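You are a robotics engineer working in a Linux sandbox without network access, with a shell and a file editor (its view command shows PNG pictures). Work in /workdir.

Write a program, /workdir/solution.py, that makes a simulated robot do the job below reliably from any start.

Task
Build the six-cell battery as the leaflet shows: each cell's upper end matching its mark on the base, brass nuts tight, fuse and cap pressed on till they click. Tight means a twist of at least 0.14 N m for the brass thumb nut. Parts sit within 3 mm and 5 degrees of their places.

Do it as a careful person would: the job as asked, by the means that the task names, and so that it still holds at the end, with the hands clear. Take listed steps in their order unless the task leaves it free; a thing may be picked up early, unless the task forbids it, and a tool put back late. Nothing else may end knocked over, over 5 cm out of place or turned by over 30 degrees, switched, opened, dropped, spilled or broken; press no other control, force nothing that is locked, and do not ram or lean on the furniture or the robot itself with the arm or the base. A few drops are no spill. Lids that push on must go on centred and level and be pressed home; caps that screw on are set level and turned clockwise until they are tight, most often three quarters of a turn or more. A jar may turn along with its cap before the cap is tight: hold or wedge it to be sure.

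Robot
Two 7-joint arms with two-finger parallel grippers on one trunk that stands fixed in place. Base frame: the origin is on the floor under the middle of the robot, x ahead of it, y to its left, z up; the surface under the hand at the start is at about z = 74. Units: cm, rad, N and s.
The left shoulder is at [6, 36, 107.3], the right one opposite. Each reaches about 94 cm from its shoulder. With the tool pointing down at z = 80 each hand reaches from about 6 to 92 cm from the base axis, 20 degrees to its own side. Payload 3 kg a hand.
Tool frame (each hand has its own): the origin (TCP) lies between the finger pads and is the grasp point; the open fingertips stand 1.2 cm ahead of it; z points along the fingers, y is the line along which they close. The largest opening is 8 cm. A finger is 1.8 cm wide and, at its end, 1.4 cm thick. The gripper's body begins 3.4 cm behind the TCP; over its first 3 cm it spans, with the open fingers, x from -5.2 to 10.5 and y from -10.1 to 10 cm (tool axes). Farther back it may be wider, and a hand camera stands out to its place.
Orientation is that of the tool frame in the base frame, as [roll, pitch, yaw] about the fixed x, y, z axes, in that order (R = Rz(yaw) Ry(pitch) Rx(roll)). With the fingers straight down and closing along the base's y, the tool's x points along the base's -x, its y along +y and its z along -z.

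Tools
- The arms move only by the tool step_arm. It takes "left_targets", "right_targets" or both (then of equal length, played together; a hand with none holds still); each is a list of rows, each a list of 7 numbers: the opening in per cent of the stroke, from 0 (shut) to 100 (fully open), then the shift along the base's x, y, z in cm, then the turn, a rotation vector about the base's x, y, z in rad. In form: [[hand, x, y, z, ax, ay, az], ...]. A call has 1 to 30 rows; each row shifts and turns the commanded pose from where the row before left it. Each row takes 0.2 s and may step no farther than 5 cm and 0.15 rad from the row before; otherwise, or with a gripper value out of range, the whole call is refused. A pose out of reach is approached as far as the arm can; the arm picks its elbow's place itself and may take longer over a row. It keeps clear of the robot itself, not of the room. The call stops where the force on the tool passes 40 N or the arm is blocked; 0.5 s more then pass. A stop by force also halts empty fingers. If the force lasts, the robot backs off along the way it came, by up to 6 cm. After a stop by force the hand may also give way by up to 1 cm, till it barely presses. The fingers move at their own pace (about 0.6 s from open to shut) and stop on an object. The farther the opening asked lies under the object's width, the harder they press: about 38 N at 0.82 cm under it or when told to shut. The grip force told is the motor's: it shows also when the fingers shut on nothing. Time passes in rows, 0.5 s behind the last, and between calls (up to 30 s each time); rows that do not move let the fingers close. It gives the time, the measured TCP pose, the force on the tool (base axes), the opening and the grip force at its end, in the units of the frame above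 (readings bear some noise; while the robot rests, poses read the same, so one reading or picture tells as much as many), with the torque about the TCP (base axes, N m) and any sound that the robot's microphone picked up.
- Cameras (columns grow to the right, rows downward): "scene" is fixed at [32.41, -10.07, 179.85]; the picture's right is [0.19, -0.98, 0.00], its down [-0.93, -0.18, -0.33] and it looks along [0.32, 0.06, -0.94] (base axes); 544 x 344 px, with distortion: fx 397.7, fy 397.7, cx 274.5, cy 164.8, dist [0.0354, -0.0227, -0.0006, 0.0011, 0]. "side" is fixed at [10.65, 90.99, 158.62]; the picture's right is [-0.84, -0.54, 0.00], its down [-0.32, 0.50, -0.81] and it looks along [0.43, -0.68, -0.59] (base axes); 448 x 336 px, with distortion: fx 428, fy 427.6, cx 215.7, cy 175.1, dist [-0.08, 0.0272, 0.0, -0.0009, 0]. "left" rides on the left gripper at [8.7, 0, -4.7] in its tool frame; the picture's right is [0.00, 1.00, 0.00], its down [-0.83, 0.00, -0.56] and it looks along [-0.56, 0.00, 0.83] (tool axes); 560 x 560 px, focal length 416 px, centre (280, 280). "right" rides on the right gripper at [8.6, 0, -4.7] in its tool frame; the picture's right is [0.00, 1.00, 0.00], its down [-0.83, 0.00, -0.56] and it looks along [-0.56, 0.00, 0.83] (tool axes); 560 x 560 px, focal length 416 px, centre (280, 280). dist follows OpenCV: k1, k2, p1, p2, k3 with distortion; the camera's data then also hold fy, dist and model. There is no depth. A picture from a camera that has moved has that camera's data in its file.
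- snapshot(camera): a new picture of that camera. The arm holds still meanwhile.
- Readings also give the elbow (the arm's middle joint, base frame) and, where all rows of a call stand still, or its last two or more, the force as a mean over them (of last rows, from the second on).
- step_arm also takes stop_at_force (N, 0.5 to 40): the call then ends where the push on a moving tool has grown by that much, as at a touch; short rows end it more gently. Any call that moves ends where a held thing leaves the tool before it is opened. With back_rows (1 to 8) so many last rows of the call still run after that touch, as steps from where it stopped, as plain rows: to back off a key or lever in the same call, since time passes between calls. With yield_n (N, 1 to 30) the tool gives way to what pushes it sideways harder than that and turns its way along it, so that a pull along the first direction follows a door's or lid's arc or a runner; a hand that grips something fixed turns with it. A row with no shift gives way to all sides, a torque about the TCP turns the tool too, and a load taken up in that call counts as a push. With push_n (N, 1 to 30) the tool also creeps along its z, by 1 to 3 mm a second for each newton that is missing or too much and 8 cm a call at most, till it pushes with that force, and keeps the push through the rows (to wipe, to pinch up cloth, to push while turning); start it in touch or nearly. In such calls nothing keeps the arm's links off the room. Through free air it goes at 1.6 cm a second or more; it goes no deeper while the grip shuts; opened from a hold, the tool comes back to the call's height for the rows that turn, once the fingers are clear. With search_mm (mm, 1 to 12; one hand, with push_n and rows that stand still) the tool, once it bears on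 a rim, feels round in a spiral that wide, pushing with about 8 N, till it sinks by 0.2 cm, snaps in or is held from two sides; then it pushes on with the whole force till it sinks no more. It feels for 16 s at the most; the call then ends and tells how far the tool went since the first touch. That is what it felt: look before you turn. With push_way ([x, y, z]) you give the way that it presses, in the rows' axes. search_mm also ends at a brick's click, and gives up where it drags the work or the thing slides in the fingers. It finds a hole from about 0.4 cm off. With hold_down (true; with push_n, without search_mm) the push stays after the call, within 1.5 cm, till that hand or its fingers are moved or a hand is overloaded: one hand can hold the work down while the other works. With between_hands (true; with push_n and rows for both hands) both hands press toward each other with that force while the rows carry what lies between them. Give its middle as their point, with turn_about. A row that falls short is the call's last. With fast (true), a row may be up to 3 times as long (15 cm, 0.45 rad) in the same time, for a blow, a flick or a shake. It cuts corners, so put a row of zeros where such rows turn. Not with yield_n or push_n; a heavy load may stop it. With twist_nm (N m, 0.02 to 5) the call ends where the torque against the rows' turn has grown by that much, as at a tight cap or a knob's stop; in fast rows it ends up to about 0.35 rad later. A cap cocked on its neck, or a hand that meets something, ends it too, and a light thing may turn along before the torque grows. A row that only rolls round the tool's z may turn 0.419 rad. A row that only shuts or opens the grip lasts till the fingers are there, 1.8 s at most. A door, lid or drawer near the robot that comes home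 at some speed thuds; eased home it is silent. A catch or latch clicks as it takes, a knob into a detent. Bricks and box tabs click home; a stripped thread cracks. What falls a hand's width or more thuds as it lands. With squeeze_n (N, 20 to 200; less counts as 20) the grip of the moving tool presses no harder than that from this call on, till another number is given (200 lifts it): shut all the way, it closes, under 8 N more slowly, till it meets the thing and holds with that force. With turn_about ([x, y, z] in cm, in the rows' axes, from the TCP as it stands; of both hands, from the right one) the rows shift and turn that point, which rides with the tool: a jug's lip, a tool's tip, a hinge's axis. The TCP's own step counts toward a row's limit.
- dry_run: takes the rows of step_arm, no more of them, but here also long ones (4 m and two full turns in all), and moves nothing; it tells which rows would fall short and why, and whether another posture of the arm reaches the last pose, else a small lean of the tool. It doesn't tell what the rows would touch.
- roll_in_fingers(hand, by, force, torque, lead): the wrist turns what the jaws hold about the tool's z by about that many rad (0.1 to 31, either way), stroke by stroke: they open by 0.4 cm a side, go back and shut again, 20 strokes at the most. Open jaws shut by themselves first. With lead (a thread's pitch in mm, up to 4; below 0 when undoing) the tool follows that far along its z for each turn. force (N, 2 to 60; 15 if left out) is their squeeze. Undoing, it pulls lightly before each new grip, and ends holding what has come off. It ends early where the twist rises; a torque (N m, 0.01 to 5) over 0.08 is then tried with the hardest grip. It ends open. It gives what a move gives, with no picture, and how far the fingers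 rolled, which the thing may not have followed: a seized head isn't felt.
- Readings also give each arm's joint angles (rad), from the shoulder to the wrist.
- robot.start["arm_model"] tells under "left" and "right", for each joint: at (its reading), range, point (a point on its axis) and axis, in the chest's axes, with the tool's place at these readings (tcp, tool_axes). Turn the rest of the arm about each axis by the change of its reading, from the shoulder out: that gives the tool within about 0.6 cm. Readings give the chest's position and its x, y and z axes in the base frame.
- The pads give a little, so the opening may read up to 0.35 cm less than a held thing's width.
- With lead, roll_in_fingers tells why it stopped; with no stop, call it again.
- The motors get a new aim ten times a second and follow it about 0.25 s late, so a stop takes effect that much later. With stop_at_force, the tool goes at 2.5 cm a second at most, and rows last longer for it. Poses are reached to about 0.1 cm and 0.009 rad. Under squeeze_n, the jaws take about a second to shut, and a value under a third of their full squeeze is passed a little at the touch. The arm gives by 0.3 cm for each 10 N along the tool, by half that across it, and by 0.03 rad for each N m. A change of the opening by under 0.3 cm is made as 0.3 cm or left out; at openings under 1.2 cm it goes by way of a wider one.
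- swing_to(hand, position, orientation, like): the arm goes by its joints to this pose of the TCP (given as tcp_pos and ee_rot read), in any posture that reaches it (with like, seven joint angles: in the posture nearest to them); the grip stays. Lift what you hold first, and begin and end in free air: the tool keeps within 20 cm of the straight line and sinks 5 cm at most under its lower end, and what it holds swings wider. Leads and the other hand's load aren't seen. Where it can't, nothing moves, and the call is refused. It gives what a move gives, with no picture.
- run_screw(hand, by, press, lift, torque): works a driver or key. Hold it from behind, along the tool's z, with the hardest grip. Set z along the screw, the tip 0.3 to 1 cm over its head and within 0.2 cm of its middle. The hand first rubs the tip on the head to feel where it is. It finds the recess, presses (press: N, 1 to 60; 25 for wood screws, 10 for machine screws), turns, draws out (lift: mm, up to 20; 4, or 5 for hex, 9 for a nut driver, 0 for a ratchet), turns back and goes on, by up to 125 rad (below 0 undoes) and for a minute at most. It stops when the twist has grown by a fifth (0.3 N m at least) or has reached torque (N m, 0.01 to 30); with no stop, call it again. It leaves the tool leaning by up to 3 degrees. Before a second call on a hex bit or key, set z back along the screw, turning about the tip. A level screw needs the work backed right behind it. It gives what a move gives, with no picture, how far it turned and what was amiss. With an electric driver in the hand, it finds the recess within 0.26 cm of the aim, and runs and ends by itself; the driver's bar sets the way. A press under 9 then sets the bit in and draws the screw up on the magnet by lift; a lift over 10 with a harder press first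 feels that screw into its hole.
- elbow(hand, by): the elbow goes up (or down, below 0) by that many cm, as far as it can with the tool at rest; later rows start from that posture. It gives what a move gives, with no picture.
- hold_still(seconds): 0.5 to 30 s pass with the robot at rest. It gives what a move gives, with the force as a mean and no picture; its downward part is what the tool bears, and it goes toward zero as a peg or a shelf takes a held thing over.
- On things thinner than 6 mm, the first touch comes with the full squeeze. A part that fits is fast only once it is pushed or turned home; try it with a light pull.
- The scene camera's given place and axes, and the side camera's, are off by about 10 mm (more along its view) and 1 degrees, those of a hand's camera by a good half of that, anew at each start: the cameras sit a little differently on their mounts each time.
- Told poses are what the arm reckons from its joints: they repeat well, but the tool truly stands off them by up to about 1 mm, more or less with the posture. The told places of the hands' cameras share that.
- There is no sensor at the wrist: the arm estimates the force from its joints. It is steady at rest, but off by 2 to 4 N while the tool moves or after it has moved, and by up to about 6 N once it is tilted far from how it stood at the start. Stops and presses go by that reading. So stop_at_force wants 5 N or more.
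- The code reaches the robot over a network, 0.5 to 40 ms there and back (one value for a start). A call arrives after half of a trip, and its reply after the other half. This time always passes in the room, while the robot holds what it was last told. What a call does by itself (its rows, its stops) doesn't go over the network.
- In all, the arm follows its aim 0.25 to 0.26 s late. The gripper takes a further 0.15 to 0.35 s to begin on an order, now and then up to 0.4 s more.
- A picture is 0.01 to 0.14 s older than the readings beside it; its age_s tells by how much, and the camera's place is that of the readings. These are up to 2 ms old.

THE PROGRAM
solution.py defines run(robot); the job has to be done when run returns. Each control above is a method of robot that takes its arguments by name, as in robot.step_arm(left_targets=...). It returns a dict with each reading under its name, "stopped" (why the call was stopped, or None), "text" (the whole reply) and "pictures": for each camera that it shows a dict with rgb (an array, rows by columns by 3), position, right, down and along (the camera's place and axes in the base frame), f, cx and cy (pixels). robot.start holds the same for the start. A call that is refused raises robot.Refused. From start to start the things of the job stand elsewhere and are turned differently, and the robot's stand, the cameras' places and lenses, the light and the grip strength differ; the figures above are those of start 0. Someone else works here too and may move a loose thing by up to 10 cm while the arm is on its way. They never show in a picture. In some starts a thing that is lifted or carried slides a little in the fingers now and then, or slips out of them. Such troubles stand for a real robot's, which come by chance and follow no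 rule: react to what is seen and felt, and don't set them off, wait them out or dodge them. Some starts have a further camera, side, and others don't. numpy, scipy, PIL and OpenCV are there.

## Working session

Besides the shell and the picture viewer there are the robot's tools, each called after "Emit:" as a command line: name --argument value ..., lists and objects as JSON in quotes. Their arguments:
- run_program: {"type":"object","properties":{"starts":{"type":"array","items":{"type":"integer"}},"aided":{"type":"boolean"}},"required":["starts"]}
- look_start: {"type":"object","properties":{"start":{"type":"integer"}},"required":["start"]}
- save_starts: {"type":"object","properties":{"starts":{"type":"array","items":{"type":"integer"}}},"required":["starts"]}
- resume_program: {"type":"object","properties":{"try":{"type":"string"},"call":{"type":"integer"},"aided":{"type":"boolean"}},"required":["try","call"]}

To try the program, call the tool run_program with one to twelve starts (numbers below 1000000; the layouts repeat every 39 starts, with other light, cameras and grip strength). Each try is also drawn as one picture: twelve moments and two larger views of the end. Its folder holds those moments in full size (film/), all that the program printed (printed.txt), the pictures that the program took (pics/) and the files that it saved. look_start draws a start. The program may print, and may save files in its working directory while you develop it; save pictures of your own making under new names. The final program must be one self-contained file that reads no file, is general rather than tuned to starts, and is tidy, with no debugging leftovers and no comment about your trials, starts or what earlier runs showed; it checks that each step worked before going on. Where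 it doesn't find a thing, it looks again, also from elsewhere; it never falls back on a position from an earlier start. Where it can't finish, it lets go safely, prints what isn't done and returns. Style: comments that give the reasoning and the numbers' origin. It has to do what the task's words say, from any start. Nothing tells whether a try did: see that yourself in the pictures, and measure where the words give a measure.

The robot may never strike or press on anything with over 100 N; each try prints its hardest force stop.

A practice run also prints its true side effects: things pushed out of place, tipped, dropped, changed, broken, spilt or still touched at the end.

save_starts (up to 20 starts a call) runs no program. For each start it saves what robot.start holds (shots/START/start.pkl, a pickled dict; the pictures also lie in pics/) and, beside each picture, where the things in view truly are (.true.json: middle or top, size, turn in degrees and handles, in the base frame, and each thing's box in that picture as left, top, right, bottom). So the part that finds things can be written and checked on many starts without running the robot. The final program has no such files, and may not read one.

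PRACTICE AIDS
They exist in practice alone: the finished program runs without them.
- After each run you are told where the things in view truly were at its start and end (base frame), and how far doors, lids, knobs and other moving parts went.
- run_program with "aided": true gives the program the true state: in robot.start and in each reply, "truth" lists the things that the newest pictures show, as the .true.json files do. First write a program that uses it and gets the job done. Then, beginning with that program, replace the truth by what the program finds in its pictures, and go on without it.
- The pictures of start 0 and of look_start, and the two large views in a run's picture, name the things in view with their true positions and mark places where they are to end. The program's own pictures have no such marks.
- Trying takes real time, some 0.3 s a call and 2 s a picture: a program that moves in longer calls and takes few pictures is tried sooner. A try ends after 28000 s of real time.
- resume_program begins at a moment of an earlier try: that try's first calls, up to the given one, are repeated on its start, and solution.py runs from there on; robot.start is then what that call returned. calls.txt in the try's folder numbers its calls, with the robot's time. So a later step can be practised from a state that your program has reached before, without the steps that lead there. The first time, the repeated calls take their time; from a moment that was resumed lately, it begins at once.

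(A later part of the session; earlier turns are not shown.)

```bash
cd /workdir && cat src/g_plan.py
```

```text
# ---------------------------------------------------------------------------
# Planning: how to take a part, and how to hold the tool where it goes
# ---------------------------------------------------------------------------

# Ways to hold each kind: the point between the pads, the tool's yaw, the width there, the
# least height of the fingertips over the part's underside, and a cost.
def strip_holds(width, thickness):
    # Held 4 cm toward the camera, a strip has its near post under the camera's strut,
    # where the hand is highest, so it can be guided far down the posts.
    return [((x * np.cos(yaw), 0, thickness / 2), yaw + np.pi, width, thickness / 2 - 0.2, 0.1 * abs(x - 4))
            for x in (4, 3, 5.5, 7, 1.5, 0, -2, -4, -6.5) for yaw in (0, np.pi)]


ALL_ROUND = np.arange(24) * 15 * DEG
HOLDS = {
    BASE: [((x, 0, 8.5), yaw, 0.5, 7.8, 0) for x in (-POST_X, POST_X) for yaw in (np.pi / 2, -np.pi / 2)],
    LINK: strip_holds(2.8, 0.6), BLACK: strip_holds(2.8, 1.2), GREY: strip_holds(2.8, 1.2),
    COVER: strip_holds(3.2, 1.0),
    # The board is too thin for its edges; it is held by its fuse block, or else by its socket.
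    BOARD: [((x, 0, 1.0), yaw, width, 0.5, cost + 0.3 * (x * np.cos(yaw) > 0))
            for x, width, cost in ((FUSE_X, 1.4, 0), (SOCKET_X, 0.84, 1.5)) for yaw in (0, np.pi)],
    # Held this high, a cell stands in its hole before the hand comes down to the posts.
    **{kind: [((0, 0, 6.1), yaw, 2.1, 5.2, 0) for yaw in ALL_ROUND] for kind in CELLS},
    NUT: [((0, 0, 0.75), yaw, 1.95, 0.18, 0) for yaw in ALL_ROUND],
    CAP: [((0, 0, 1.0), k * np.pi / 2, (1.35, 2.15)[k % 2], 0.5, (0.3, 0)[k % 2]) for k in range(4)],
    FUSE: [*[((0, -0.35, 0.45), yaw, 2.85, 0.08, 0) for yaw in (np.pi / 2, -np.pi / 2)],
           *[((0, -0.4, 0.45), yaw, 3.2, 0.1, 0.5) for yaw in (0, np.pi)]],
}
# Leans about the line of closing. Over the table the camera comes down at 25 degrees one way,
# the box on the hand's back at 45 the other way.
PITCHES = np.array([0, 8, -8, 15, -15, 23, -23, 31, -31, -39]) * DEG
# Turns (about the tool's x and z) off a square grip; the jaws bring the part round as they shut.
SKEWS = np.array([(0, 0), (9, 0), (-9, 0), (17, 0), (-17, 0), (26, 0), (-26, 0), (0, 22), (0, -22),
                  (12, 22), (12, -22), (-12, 22), (-12, -22)]) * DEG


class Grasp:
    """One way to take a part: the tool's pose, and the part's pose in the shut jaws."""

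    def __init__(self, part, hold, pitch, skew):
        point, yaw, self.width, floor, cost = hold
        self.part, self.square = part, not skew.any()
        axes = tool_axes(yaw, lean_toward(yaw, pitch))
        # The lower corner of a fingertip, 0.9 from its middle, just keeps its height.
        ahead = TIP - (point[2] - floor - 0.9 * abs(np.sin(pitch))) / np.cos(pitch)
        centred = pose(point, axes)
        self.held = inverse(centred @ pose((0, 0, -ahead)))
        self.opening = self.width + 1.2 + 1.5 * abs(skew[1])
        tool = part.pose @ centred @ pose(axes=turn((skew[0], 0, skew[1]))) @ pose((0, 0, -ahead))
        # A finger that dips beside the part has to stay over what the part rests on.
        rests_on = max(apply(part.pose, part.kind.corners)[:, 2].min(), TABLE - 0.1) + 0.05
        lowest = apply(tool, finger_points(self.opening))[:, 2].min()
        self.shallow = max(rests_on - lowest, 0) / max(-tool[2, 2], 0.3)
        self.tool = tool @ pose((0, 0, -self.shallow))
        self.held = pose((0, 0, self.shallow)) @ self.held
        self.bite = point[2] * 2 - floor - self.shallow
        self.cost = cost + 2 * lean_of(tool) + 4 * np.abs(skew).sum() + 2 * self.shallow


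def grasps(part, skewed):
    """Square grasps, or skewed ones, that leave the pads at least 3 mm of the part."""
    skews = SKEWS[1:None if part.kind in (CAP, FUSE) else 7] if skewed else SKEWS[:1]
    if part.kind in (BASE, *CELLS) and skewed:
        return []
    found = [Grasp(part, hold, pitch, skew) for hold in HOLDS[part.kind] for skew in skews
             for pitch in PITCHES[:1 if part.kind.name == 'base' else None]]
    return [grasp for grasp in found if grasp.bite > 0.3]


def crowding(relief, tool, opening):
    """A cost for how near the hand comes to things; None if it would touch a known one."""
    hand, fingers = apply(tool, HAND), apply(tool, finger_points(opening))
    room = headroom(relief.wide, hand)
    if room < 0.3 or headroom(relief.narrow, fingers) < -0.15:
        return None
    return (0.5 * max(1.2 - room, 0) + 0.3 * (headroom(relief.wide, fingers) < -0.15)
            + 1.5 * np.clip(0.5 - headroom(relief.clutter, hand), 0, 2.5)
            + 1.5 * np.clip(-0.2 - headroom(relief.clutter, fingers), 0, 1.5))


def strain(arm, tool):
    """A cost for how near a pose is to the ends of the arm's reach and of its wrist's turn."""
    return 0.1 * max(4 - arm.reach_left(tool), 0) + 0.15 * (arm.wrist_turn(tool) / np.pi * 2) ** 2


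class Step:
    """A part's place on the battery; heights are its underside's, over the base's underside.

    It meets the battery at mouth, is on its way in once it is bite lower, and ends at seat.
    force is what that may take."""

    def __init__(self, kind, x, mouth, bite, seat, force):
        self.kind, self.x, self.mouth, self.bite, self.seat, self.force = kind, x, mouth, bite, seat, force
        self.upright = FUSE_UP if kind is FUSE else np.eye(4)
        shape = [Prism('purple', 2.85, 0.84, 0, 1.95, 0.05)] if kind is FUSE else kind.shape
        self.shape = [prism.moved(x, seat) for prism in shape]

    def place(self, battery, z, spin=0.0):
        """The part's pose at a height. It stays level: a fitted lean is mostly the fit's error."""
        return level(apply(battery, (self.x, 0, z)), yaw_of(battery) + spin) @ self.upright

    def feet(self, where):
        """The points of the part's underside that have to be right: its holes, or its middle."""
        return apply(where @ inverse(self.upright), np.outer((-1, 1), EX) * (POST_X if self.kind.long else 0.3))

    def spins(self, arm, battery, held):
        """The turns about the upright at which the part may go on."""
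        if self.kind in (BOARD, COVER):
            return [0.0]
        tool = self.place(battery, self.mouth) @ inverse(held)
        if self.kind is NUT:
            # As far anticlockwise as the wrist goes, ready for the first stroke.
            return [150 * DEG - arm.wrist_turn(tool)]
        # The fingers that hold a cell have to stand across the row.
        spin = yaw_of(battery) + np.pi / 2 - np.arctan2(tool[1, 1], tool[0, 1]) if self.kind in CELLS else 0.0
        return [spin, spin + np.pi]


# The leaflet's order. The base's marks read + - + - + - along x, and the board's socket and
# the cover's small window go to the + end. Seats follow from the parts' thicknesses.
MARKS = (PLUS, MINUS) * 3
STEPS = [Step(LINK, 0, POST_TOP, 0.6, 1.0, 7), Step(BLACK, 0, POST_TOP, 0.6, 1.6, 7),
         *[Step(kind, x, 2.8, 0.6, 1.6, 12) for kind, x in zip(MARKS, CELL_X)],
         Step(GREY, 0, POST_TOP, 0.6, 7.6, 8), Step(BOARD, 0, POST_TOP, 0.6, 8.8, 7),
         Step(COVER, 0, POST_TOP, 0.6, 9.0, 7),
         *[Step(NUT, x, POST_TOP, 0.15, 10.0, 12) for x in (POST_X, -POST_X)],
         Step(FUSE, FUSE_X, 11.7, 0.6, 10.5, 14), Step(CAP, SOCKET_X, 10.8, 0.3, 10.1, 28)]
# The battery after so many steps.
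BUILT = [Kind('base', BASE.shape + [prism for step in STEPS[:count] for prism in step.shape], 1, floor=0.15)
         for count in range(1, len(STEPS) + 1)]
BUILT.insert(0, BASE)


def puts(arm, held, step, battery, relief):
    """(cost, spin, height of release) for all clear ways to put a held part on, cheapest first."""
    found = []
    for spin in step.spins(arm, battery, held):
        tool = step.place(battery, step.seat, spin) @ inverse(held)
        # A nut is turned by the wrist, so it needs upright fingers; a fuse lay flat, so it can't have them.
        if abs(tool[2, 1]) > 0.12 or lean_of(tool) > {NUT: 4, FUSE: 72}.get(step.kind, 25) * DEG:
            continue
        # The two lowest strips may be let go early: the posts guide them the rest of the way.
        early = max(0.3 - headroom(relief.wide, apply(tool, HAND)), 0)
        ends = [tool, step.place(battery, step.mouth + 2, spin) @ inverse(held)]
        if early <= (5 if step.kind in (LINK, BLACK) else 0) and all(map(arm.might_reach, ends)):
            lean = 0 if step.kind is FUSE else lean_of(tool)
            found.append((0.4 * early + lean + strain(arm, tool), spin, step.seat + early))
    return sorted(found)


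def resting_tool(kind, held, opening):
    """The tool's pose that sets a held part on the table at the origin, as upright as the hand allows."""
    yaw, lean = yaw_and_lean(inverse(held)[:3, :3])
    for share in np.linspace(1, 0, 41):
        tool = pose(axes=tool_axes(yaw, share * lean))
        low = apply(tool, np.vstack([apply(held, kind.corners), finger_points(opening)]))[:, 2].min()
        tool = shifted(tool, -np.r_[apply(tool @ held, kind.middle)[:2], low])
        if apply(tool, HAND)[:, 2].min() > 0.4:
            break
    return tool


class Bench:
    """What is known to lie where, and the choices that follow from it."""

    # Setting a part down and taking it again is worth about this much in the costs above.
    DETOUR = 2.0

    def __init__(self, arms):
        self.arms, self.room, self.battery, self.loose = arms, None, None, []
        # Tool poses at which the fingers met something on the way down.
        self.blocked = []

    def relief(self, without=None):
        return Relief(self.room, [part for part in (self.battery, *self.loose) if part is not without])

    def picks(self, part, relief, skewed):
        """(cost, arm, grasp) for all clear ways to take a part, cheapest first."""
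        found = []
        for grasp in grasps(part, skewed):
            able = [arm for arm in self.arms if arm.might_reach(grasp.tool)]
            # The last 3 cm go along the fingers, so that stretch is checked at both ends.
            if able and crowding(relief, grasp.tool @ pose((0, 0, -3)), grasp.opening) is not None:
                cost = crowding(relief, grasp.tool, grasp.opening)
                if cost is not None:
                    tips = apply(grasp.tool, [(0, y, TIP) for y in (-2, 2)])
                    cost += 2 * sum(np.linalg.norm(tips - place, axis=1).min() < 1.2 for place in self.blocked)
                    found += [(grasp.cost + cost + strain(arm, grasp.tool), arm, grasp) for arm in able]
        return sorted(found, key=lambda pick: pick[0])

    def any_pick(self, part, relief):
        """The cheapest way to take a part that the robot's dry run allows, or None."""
        found = self.picks(part, relief, False)
        if not found or found[0][0] > 1.5:
            found = sorted(found + self.picks(part, relief, True), key=lambda pick: pick[0])
        return next((pick for pick in found[:12] if pick[1].reaches(pick[2].tool)), None)

    def direct_pick(self, part, step, without):
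        """The same, among the ways that let the part go straight on to its place."""
        relief, ways = self.relief(without), []
        for cost, arm, grasp in self.picks(part, relief, False):
            for more, spin, height in puts(arm, grasp.held, step, self.battery.pose, relief):
                goal = step.place(self.battery.pose, height, spin) @ inverse(grasp.held)
                ways.append((cost + more, arm, grasp, goal))
        return next((way[:3] for way in sorted(ways, key=lambda way: way[0])[:8]
                     if way[1].reaches(way[2].tool, shifted(way[3], 5 * EZ), way[3])), None)

    def next_pick(self, step, parts):
        """The best way to take one of the parts, or else to take something that is in its way."""
        options = [self.direct_pick(part, step, part) for part in parts if step]
        options = [option for option in options if option]
        if min([option[0] for option in options], default=9) > self.DETOUR:
            others = filter(None, [self.any_pick(part, self.relief(part)) for part in parts])
            options += [(cost + self.DETOUR, arm, grasp) for cost, arm, grasp in others]
        if min([option[0] for option in options], default=9) > 2 * self.DETOUR:
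            options += [option for part in parts for option in self.clearing_picks(part)]
        return min(options, key=lambda option: option[0], default=None)

    def clearing_picks(self, part):
        """Ways to take a neighbour that keeps the hand from a part."""
        near = {other: Relief(self.room, [other]) for other in self.loose
                if other is not part and other.gap(part.middle) < 18}
        fixed = Relief(self.room, [self.battery] * (part is not self.battery))
        ways = []
        for cost, _, grasp in [*self.picks(part, fixed, False)[:60], *self.picks(part, fixed, True)[:60]]:
            blockers = [other for other, relief in near.items() if crowding(relief, grasp.tool, grasp.opening) is None]
            if blockers:
                ways.append((cost + 1.5 * self.DETOUR * len(blockers), blockers))
        tried = []
        for cost, blockers in sorted(ways, key=lambda way: way[0]):
            for other in blockers:
                if other not in tried:
                    tried.append(other)
                    pick = self.any_pick(other, self.relief(other))
                    if pick:
                        return [(cost + pick[0], *pick[1:])]
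        return []

    def best_put(self, arm, step):
        """(spin, height of release) for the part in the hand, or None if it can't go on as it is held."""
        for _, spin, height in puts(arm, arm.held, step, self.battery.pose, self.relief(arm.load)):
            goal = step.place(self.battery.pose, height, spin) @ inverse(arm.held)
            if arm.reaches(shifted(goal, 5 * EZ), goal):
                return spin, height
        return None

    def best_spot(self, arm, part, held, opening, first_cost, judge):
        """(cost, tool pose) for setting a part down on the bare table, or None.

        first_cost rates a spot quickly; judge, which is slow, rates the part lying there."""
        relief, resting = self.relief(part), resting_tool(part.kind, held, opening)
        taken = cv2.dilate(((relief.narrow > 0) | ~self.room.bare).astype(np.uint8), disc(1.5))
        footprint = (part.kind.surface - part.kind.middle)[::len(part.kind.surface) // 150]
        options = []
        for x, y in itertools.product(np.arange(40, 74, 2.0), np.arange(-30, 27, 2.0)):
            here = []
            for yaw in yaw_of(part.pose) + np.arange(12) * 30 * DEG:
                spot = level((x, y, TABLE), yaw)
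                tool = spot @ resting
                if not taken[map_cells(apply(spot, footprint))].any() and arm.might_reach(tool):
                    cost = crowding(relief, tool, opening)
                    if cost is not None:
                        lying = Part(part.kind, spot @ pose(-part.kind.middle * (1, 1, 0)))
                        here.append((cost + strain(arm, tool) + first_cost(lying), tool, lying))
            options += sorted(here, key=lambda option: option[0])[:None if part.kind.alike else 1]
        best = np.inf, None
        for cost, tool, lying in sorted(options, key=lambda option: option[0])[:60]:
            # Good enough is good enough: each judgement takes a few dry runs.
            if cost + 1.0 > best[0]:
                break
            cost += judge(lying)
            if cost < best[0] and arm.reaches(shifted(tool, 8 * EZ), tool):
                best = cost, tool
        return None if best[1] is None else best

    def staging_spot(self, arm, step):
        """Where to set the part in the hand down: ready for this step, or else out of the way."""
        part = arm.load
        others = [cKDTree(other.points[::20, :2]) for other in (self.battery, *self.loose) if other is not part]
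        finished = Relief(self.room, [Part(BUILT[-1], self.battery.pose), *[p for p in self.loose if p is not part]])
        wanted = step and part.kind is step.kind

        def first_cost(lying):
            # The hand is 20 cm wide, so parts within half of that hinder each other, tall ones most.
            gaps = np.array([tree.query(lying.middle[:2])[0] for tree in others])
            tall = part.kind in CELLS and not wanted
            return (0.02 * distance(lying.middle[:2], (56, 0)) + 0.15 * max(11 - gaps[0], 0)
                    + (0.2 if tall else 0.02) * np.maximum(12 - gaps, 0).sum())

        def judge(lying):
            pick = self.direct_pick(lying, step, part) if wanted else self.any_pick(lying, finished)
            return pick[0] if pick else 20

        return self.best_spot(arm, part, arm.held, arm.width + 1.2, first_cost, judge)

    def awkwardness(self, base):
        """A quick cost for building where a base stands: too far, too near, or hemming parts in."""
        posts = apply(base.pose, [(x, 0, 0) for x in (-POST_X, POST_X)])
        far = max(distance(post[:2], arm.shoulder[:2]) for post in posts for arm in self.arms)
        ring = (posts[:, None] + 13 * np.array([EX, -EX, EY, -EY])).reshape(-1, 3)
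        gaps = [np.linalg.norm(np.maximum(np.abs(apply(inverse(base.pose), part.middle)[:2]) - (9, 0), 0))
                for part in self.loose]
        # Upright fingers reach 80 cm from a shoulder; 4 are kept in hand.
        return (0.6 * max(far - 76, 0) + 0.5 * max(38 - posts[:, 0].min(), 0)
                + 0.5 * max(self.room.leaflets[map_cells(ring)].max() - 6, 0)
                + 0.3 * np.maximum(8 - np.array(gaps), 0).sum())

    def dead_ends(self, base):
        """A slow cost for what could not be done at all with the base standing there."""
        relief, fuse = Relief(self.room, [Part(BUILT[-1], base.pose)]), STEPS[-2]
        held = Grasp(Part(FUSE, np.eye(4)), HOLDS[FUSE][0], 23 * DEG, np.zeros(2)).held
        fuse_fits = any(arm.reaches(fuse.place(base.pose, height, spin) @ inverse(held)) for arm in self.arms
                        for _, spin, height in puts(arm, held, fuse, base.pose, relief))
        relief = Relief(self.room, [base])
        stuck = [part for part in self.loose if base.gap(part.middle) < 12
                 and not any(self.picks(part, relief, skewed) for skewed in (False, True))]
        return 10 * (len(stuck) + (not fuse_fits))

    def better_site(self):
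        """(arm, grasp, tool pose) for moving the base to a handier place, or None if it may stay."""
        base = self.battery
        staying = self.awkwardness(base) + self.dead_ends(base)
        if staying < 1.5 * self.DETOUR:
            return None

        def first_cost(other):
            move = difference(base.pose, other.pose)
            return self.awkwardness(other) + 0.06 * np.linalg.norm(move[:2]) + 0.5 * abs(move[5])

        options = []
        for cost, arm, grasp in self.picks(base, self.relief(base), False)[:3]:
            spot = arm.reaches(grasp.tool) and self.best_spot(
                arm, base, grasp.held, grasp.opening, first_cost, self.dead_ends)
            if spot and cost + spot[0] + 0.5 * self.DETOUR < staying:
                options.append((cost + spot[0], arm, grasp, spot[1]))
        return min(options, key=lambda option: option[0])[1:] if options else None

    def hemmed_in(self):
        """The loose parts that the hand could hardly get at once the battery is built."""
        relief = Relief(self.room, [Part(BUILT[-1], self.battery.pose)])
        return [part for part in self.loose if part.kind not in (LINK, BLACK) and self.battery.gap(part.middle) < 12
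                and not any(cost < 2 * self.DETOUR for cost, _, _ in self.picks(part, relief, False)[:1])]
```

```bash
cd /workdir && cat src/h_job.py; cat src/z_run.py exp/s2.py
```

```text
# ---------------------------------------------------------------------------
# Handling: looking, taking, setting down
# ---------------------------------------------------------------------------

# The left camera's places (x, y) and the tool's lean for looking the bench over; the right
# ones are mirrored. From 42 cm up, they show every place from several sides.
SURVEY = [(36, 32, 4), (36, 18, 4), (36, 4, 4), (46, 4, -18), (46, 18, -18), (46, 32, -18),
          (62, 32, -18), (62, 18, -18), (62, 4, -18)]
# Each further survey looks from a little elsewhere: a shift, and a turn.
ELSEWHERE = [((0, 0, 0), 0), ((4, 6, -4), -20), ((-2, -5, -6), 15), ((6, 10, 2), 30)]


def camera_at(place, yaw, pitch):
    axes = tool_axes(yaw, lean_toward(yaw, pitch))
    return pose(place - axes @ CAMERA[:3, 3], axes)


def marks_agree(views, base):
    """Whether the marks on the base read as the leaflet has them: red for plus, black for minus."""
    area = block_points((-0.75, 0.75), (MARK_Y - 0.3, MARK_Y + 0.3), (1, 1), 0.15)
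    for x, kind in zip(CELL_X, MARKS):
        points = apply(base, area + (x, 0, 0))
        colours = np.hstack([view.colours(view.project(points)[None])[:, view.sees(points)] for view in views])
        if not colours.size or (likeness(colours, 'red').sum() > likeness(colours, 'black').sum()) != (kind is PLUS):
            return False
    return True


class Handling:
    def __init__(self, robot):
        self.rig = Rig(robot)
        self.arms = [Arm(self.rig, side) for side in ('left', 'right')]
        self.bench = Bench(self.arms)
        self.surveys, self.done = 0, 0

    def park(self, arm):
        if distance(arm.aim[:3, 3], arm.home[:3, 3]) > 1:
            # 100 is over everything, even with a cell in the hand.
            arm.move(at_height(arm.aim, max(arm.aim[2, 3], 100)), arm.home)

    def go(self, arm, target):
        """Up, across and down to the target, or to the lowest place over it that is 1.5 cm clear."""
        for other in self.arms:
            if other is not arm:
                self.park(other)
        relief = self.bench.relief(arm.load)
        heights = np.maximum(relief.wide, relief.clutter)
        points = np.vstack([HAND, finger_points(arm.opening)])
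        if arm.load:
            points = np.vstack([points, apply(arm.held, arm.load.kind.surface[::10])])

        def lack(tool):
            return max(1.5 - headroom(heights, apply(tool, points)), 0)

        target = shifted(target, lack(target) * EZ)
        if distance(arm.aim[:2, 3], target[:2, 3]) > 15 and arm.load is not self.bench.battery:
            # On a long way, keep over a standing cell's height: one may have been moved.
            heights = np.maximum(heights, 7.6)
        for top in np.arange(min(arm.aim[2, 3], target[2, 3]), 112, 1.0):
            up, over = (at_height(end, max(end[2, 3], top)) for end in (arm.aim, target))
            if not any(lack(tool) > 0.05 for tool in [up, *arm.path(up, over, 1.5)]):
                break
        # A row's pause at each corner keeps the arm from cutting it.
        corners = [corner for corner, end in ((up, arm.aim), (over, target)) if corner[2, 3] > end[2, 3] + 0.01] * 2
        arm.move(*sorted(corners, key=lambda corner: corner is over), target)

    def views_from(self, arm, tool, spread):
        """Two views, from spread cm to both sides of a tool pose, the nearer one first."""
        places = [tool @ pose((0, y, 0)) for y in (-spread, spread)]
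        views = []
        for place in sorted(places, key=lambda place: distance(place[:3, 3], arm.aim[:3, 3])):
            # At the end of its reach the arm looks from a little nearer.
            inward = unit((arm.shoulder - place[:3, 3]) * (1, 1, 0))
            self.go(arm, shifted(place, inward * max(1.5 - arm.reach_left(place), 0)))
            views.append(arm.look())
        return views

    def calibrate(self, arm, views):
        """Learn a camera's white and its mount's error from views all round the base."""
        camera = arm.camera
        camera.white = table_colour([view.rgb for view in views])

        def fitted(guess, views):
            camera.mount = np.eye(4)
            where, share = fit(BASE.shape, views, guess, [1, 1, 0.3, 0.003, 0.003, 0.1],
                               (1.5, 1, 0.5, 0.25, 0.1, 0.05), with_mount=True)
            return where, share * painted_share(BASE, views, where)

        camera.mount = np.eye(4)
        guesses = [guess for guess, _ in proposals(BASE, views, 1)]
        if not guesses:
            raise Trouble('the base was not found')
        middle = guesses[0][:3, 3] + 3 * EZ
        # Turning the wrist shows the mount's error across the tool, leaning it the error along it.
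        stands = [(0, 26), (-24, 30), (14, 34), (-12, 24), (-30, 26), (0, 36), (-34, 34)]
        close = []
        for k, wrist in enumerate((-145, -100, -50, 0, 50, 100, 145)[::arm.sign]):
            for pitch, span in stands[k % 3:] + stands[:k % 3]:
                tool = camera_at(middle, arm.bearing(middle) + (wrist - 45 * arm.sign) * DEG, pitch * DEG)
                tool = shifted(tool, -span * (tool @ CAMERA)[:3, 2])
                hand = apply(tool, np.vstack([HAND, TIP * EZ]))
                # The room isn't mapped yet, so the hand stays high and well short of the leaflets.
                if arm.might_reach(tool) and hand[:, 2].min() > 89 and np.all(hand[:, 0] < 58 + hand[:, 2] / 4):
                    arm.move(tool)
                    close.append(arm.look())
                    break
        views = close + best_views(BASE, views, guesses[0])
        guess = max((guesses[0], guesses[0] @ level((0, 0, 0), np.pi)), key=lambda guess: fitted(guess, views)[1])
        where, score = fitted(guess, views)
        worst = min(painted_share(BASE, [view], where) for view in close)
        log('CAL', arm.side, len(close), round(score, 2), round(worst, 2), difference(np.eye(4), camera.mount), marks_agree(views, where))  #DBG
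        if score < BASE.floor or worst < 0.4 or not marks_agree(views, where):
            raise Trouble('the base did not look the same from all sides')
        camera.calibrated = True

    def survey(self, placed=()):
        """Look the whole bench over. placed are parts that may be on the battery, as steps."""
        shift, yaw = ELSEWHERE[self.surveys % len(ELSEWHERE)]
        self.surveys += 1
        views, bench = [], self.bench
        for arm in self.arms[::-1]:
            self.park(arm)
        for arm in self.arms:
            own = []
            if not arm.load:
                arm.opening = STROKE
            for x, y, pitch in SURVEY:
                arm.move(camera_at(np.add((x, y, 116), shift) * (1, arm.sign, 1), arm.sign * yaw * DEG, pitch * DEG))
                own.append(arm.look())
            if not arm.camera.calibrated:
                self.calibrate(arm, own)
            self.park(arm)
            views += own
        log('SURVEYED')  #DBG
        known = search(BUILT[self.done], views, 1, [])
        if not known:
            raise Trouble('the base was not found')
        bench.battery = known[0]
        known += [Part(step.kind, step.place(known[0].pose, step.seat)) for step in placed]
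        bench.loose = []
        for kind in KIT:
            count = sum(step.kind is kind for step in STEPS[self.done:])
            count -= sum(bool(arm.load) and arm.load.kind is kind for arm in self.arms)
            bench.loose += search(kind, views, count, known + bench.loose) if count else []
        bench.room = Room(views, known + bench.loose)
        report(self)  #DBG

    def inspect(self, arm, grasp):
        """Measure a part from close by."""
        part, bench = grasp.part, self.bench
        arm.opening = max(grasp.opening, 6)
        views = self.views_from(arm, grasp.tool @ pose((0, 0, -9)), 4)
        others = [other for other in (bench.battery, *bench.loose) if other is not part]
        where, score = match(part.kind, views, part.pose, 0.6, hiding(others, part.middle))
        log('INSPECT', part.kind.name, round(score, 2), where[:3, 3], round(tilt_of(where) / DEG), difference(part.pose, where))  #DBG
        if score < part.kind.floor:
            raise Trouble(f'the {part.kind.name} is no longer where it was')
        part.pose, part.inspected = where, True

    def take(self, arm, grasp):
        part = grasp.part
        before = grasp.tool @ pose((0, 0, -3))
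        arm.opening = grasp.opening
        self.go(arm, before)
        if not arm.move(before, stop_at_force=8):
            self.bench.blocked.append(apply(grasp.tool, (0, 2, TIP)))
            raise Trouble(f'the hand did not get to the {part.kind.name}')
        # One more look, from so near that little can change before the fingers shut.
        view = arm.look()
        where, share = fit(part.kind.shape, [view], part.pose, [0.2, 0.2, 0.003, 0.001, 0.001, 0.01],
                           (0.2, 0.1, 0.05), frame=level(part.middle, 0))
        score = share * painted_share(part.kind, [view], where)
        log('TAKE', arm.side, part.kind.name, round(score, 2), 'cost', round(grasp.cost, 1), 'lean', round(lean_of(grasp.tool) / DEG), grasp.square, difference(part.pose, where))  #DBG
        if score < 0.5 * part.kind.floor:
            raise Trouble(f'the {part.kind.name} is no longer where it was')
        tool = shifted(grasp.tool, apply(where, part.kind.middle) - part.middle)
        if not arm.move(tool, pace=1, stop_at_force=7):
            if distance(arm.pose[:3, 3], tool[:3, 3]) > 0.35:
                self.bench.blocked += list(apply(tool, [(0, y, TIP) for y in (-2, 2)]))
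                arm.move(before)
                raise Trouble(f'the fingers met something beside the {part.kind.name}')
            arm.move(arm.aim @ pose((0, 0, -0.1)))
        as_it_lay = inverse(arm.pose) @ where
        width = arm.grip(0, squeeze_n=200)
        log('GRIP', width, grasp.width)  #DBG
        # Held by two edges, a part reads wider; the pads give by up to 0.35.
        if not max(grasp.width - 0.5, 0.25) < width < grasp.width + 0.8:
            arm.grip(grasp.opening)
            arm.move(before)
            raise Trouble(f'the fingers did not get hold of the {part.kind.name}')
        # The jaws centre the part between them; along them it stays where it was.
        off = apply(as_it_lay, part.kind.middle) - apply(grasp.held, part.kind.middle)
        arm.load, arm.held = part, shifted(grasp.held, off * (1, 0, 1) * grasp.square)
        if part is not self.bench.battery:
            self.bench.loose.remove(part)
            # Slowly, until a cell is out of its rack.
            arm.move(shifted(arm.aim, 3.5 * EZ), pace=1.2)
            self.measure_load(arm, as_it_lay)

    def measure_load(self, arm, *other_guesses):
        """See how the part sits in the fingers. Gives the view, with the part hiding what is behind it."""
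        view, kind = arm.look(past_load=False), arm.load.kind
        pads = view.tool @ pose((0, 0, 0.6))

        def fitted(held, spread):
            where, share = fit(kind.shape, [view], view.tool @ held, spread, (0.3, 0.15, 0.07, 0.04), frame=pads)
            return inverse(view.tool) @ where, share * painted_share(kind, [view], where)

        # Between flat pads a part can slide along them and swing about the line of closing.
        slid = [pose((x, 0, 0.6 + z), turn(swing * EY)) @ pose((0, 0, -0.6)) @ arm.held
                for swing in (0, 0.12, -0.12, 0.3, -0.3, 0.6, -0.6) for x, z in ((0, 0), (0, 0.5), (0.5, 0), (-0.5, 0))]
        held, score = arm.held, 0.0
        for k, guess in enumerate([slid[0], *other_guesses, *slid[1:]]):
            askew = 0.1 if 0 < k <= len(other_guesses) else 0.01
            held, score = max((held, score), fitted(guess, [0.3, 0.1, 0.3, askew, 0.1, askew]), key=lambda fit: fit[1])
            if score > 1.5 * kind.floor:
                break
        change = inverse(arm.held @ pose(kind.middle)) @ held @ pose(kind.middle)
        log('HELD', kind.name, round(score, 2), k, difference(np.eye(4), change))  #DBG
        if score < 0.6 * kind.floor:
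            raise Trouble(f'the {kind.name} could not be made out in the fingers')
        if kind in (NUT, CAP, FUSE) and np.linalg.norm(change[:3, 3]) < 0.25 and tilt_of(change) < 5 * DEG:
            # One view tells a small part's distance and lean poorly; if it hasn't slid, they are known better.
            held = fitted(arm.held, [0.2, 0.05, 0.002, 0.001, 0.001, 0.001 if kind is NUT else 0.02])[0]
        arm.held = held
        view.solids += Part(kind, view.tool @ held).solids()
        return view

    def let_go(self, arm):
        arm.load = None
        arm.grip(arm.width + 1.3)
        arm.move(shifted(arm.aim, 3 * EZ), pace=1.5)

    def set_down(self, arm, tool):
        part = arm.load
        self.go(arm, tool)
        if part is not self.bench.battery:
            # It may have slid on the way; then the tool is put where that leaves the part as planned.
            before = arm.held
            self.measure_load(arm)
            low = [apply(tool @ held, part.kind.corners)[:, 2].min() for held in (before, arm.held)]
            tool = shifted(tool, max(low[0] - low[1], 0) * EZ)
        arm.move(shifted(tool, 0.05 * EZ), pace=0.5, stop_at_force=6)
        middle = apply(arm.pose @ arm.held, part.kind.middle)
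        part.pose = level((*middle[:2], TABLE), yaw_of(arm.pose @ arm.held)) @ pose(-part.kind.middle * (1, 1, 0))
        part.inspected = False
        log('DOWN', part.kind.name, part.pose[:3, 3], round(yaw_of(part.pose) / DEG))  #DBG
        if part is not self.bench.battery:
            self.bench.loose.append(part)
        self.let_go(arm)
def run(robot):
    job = Job(robot)
    try:
        job.build()
        print('The battery is built.')
    except (Failure, robot.Refused) as failure:
        left = [step.kind.name for step in STEPS[job.done:]] + ['tightening the nuts'] * (not job.tight)
        print(f'Stopped because {failure}. Not done: {", ".join(left)}.')
    job.withdraw()
    truth(job, 'all')  #DBG
def run(robot):
    job=Job(robot)
    job.persist(lambda: True)
    b=job.bench
    log('AWK',b.awkwardness(b.battery),b.dead_ends(b.battery))
    truth(job,'all')
```

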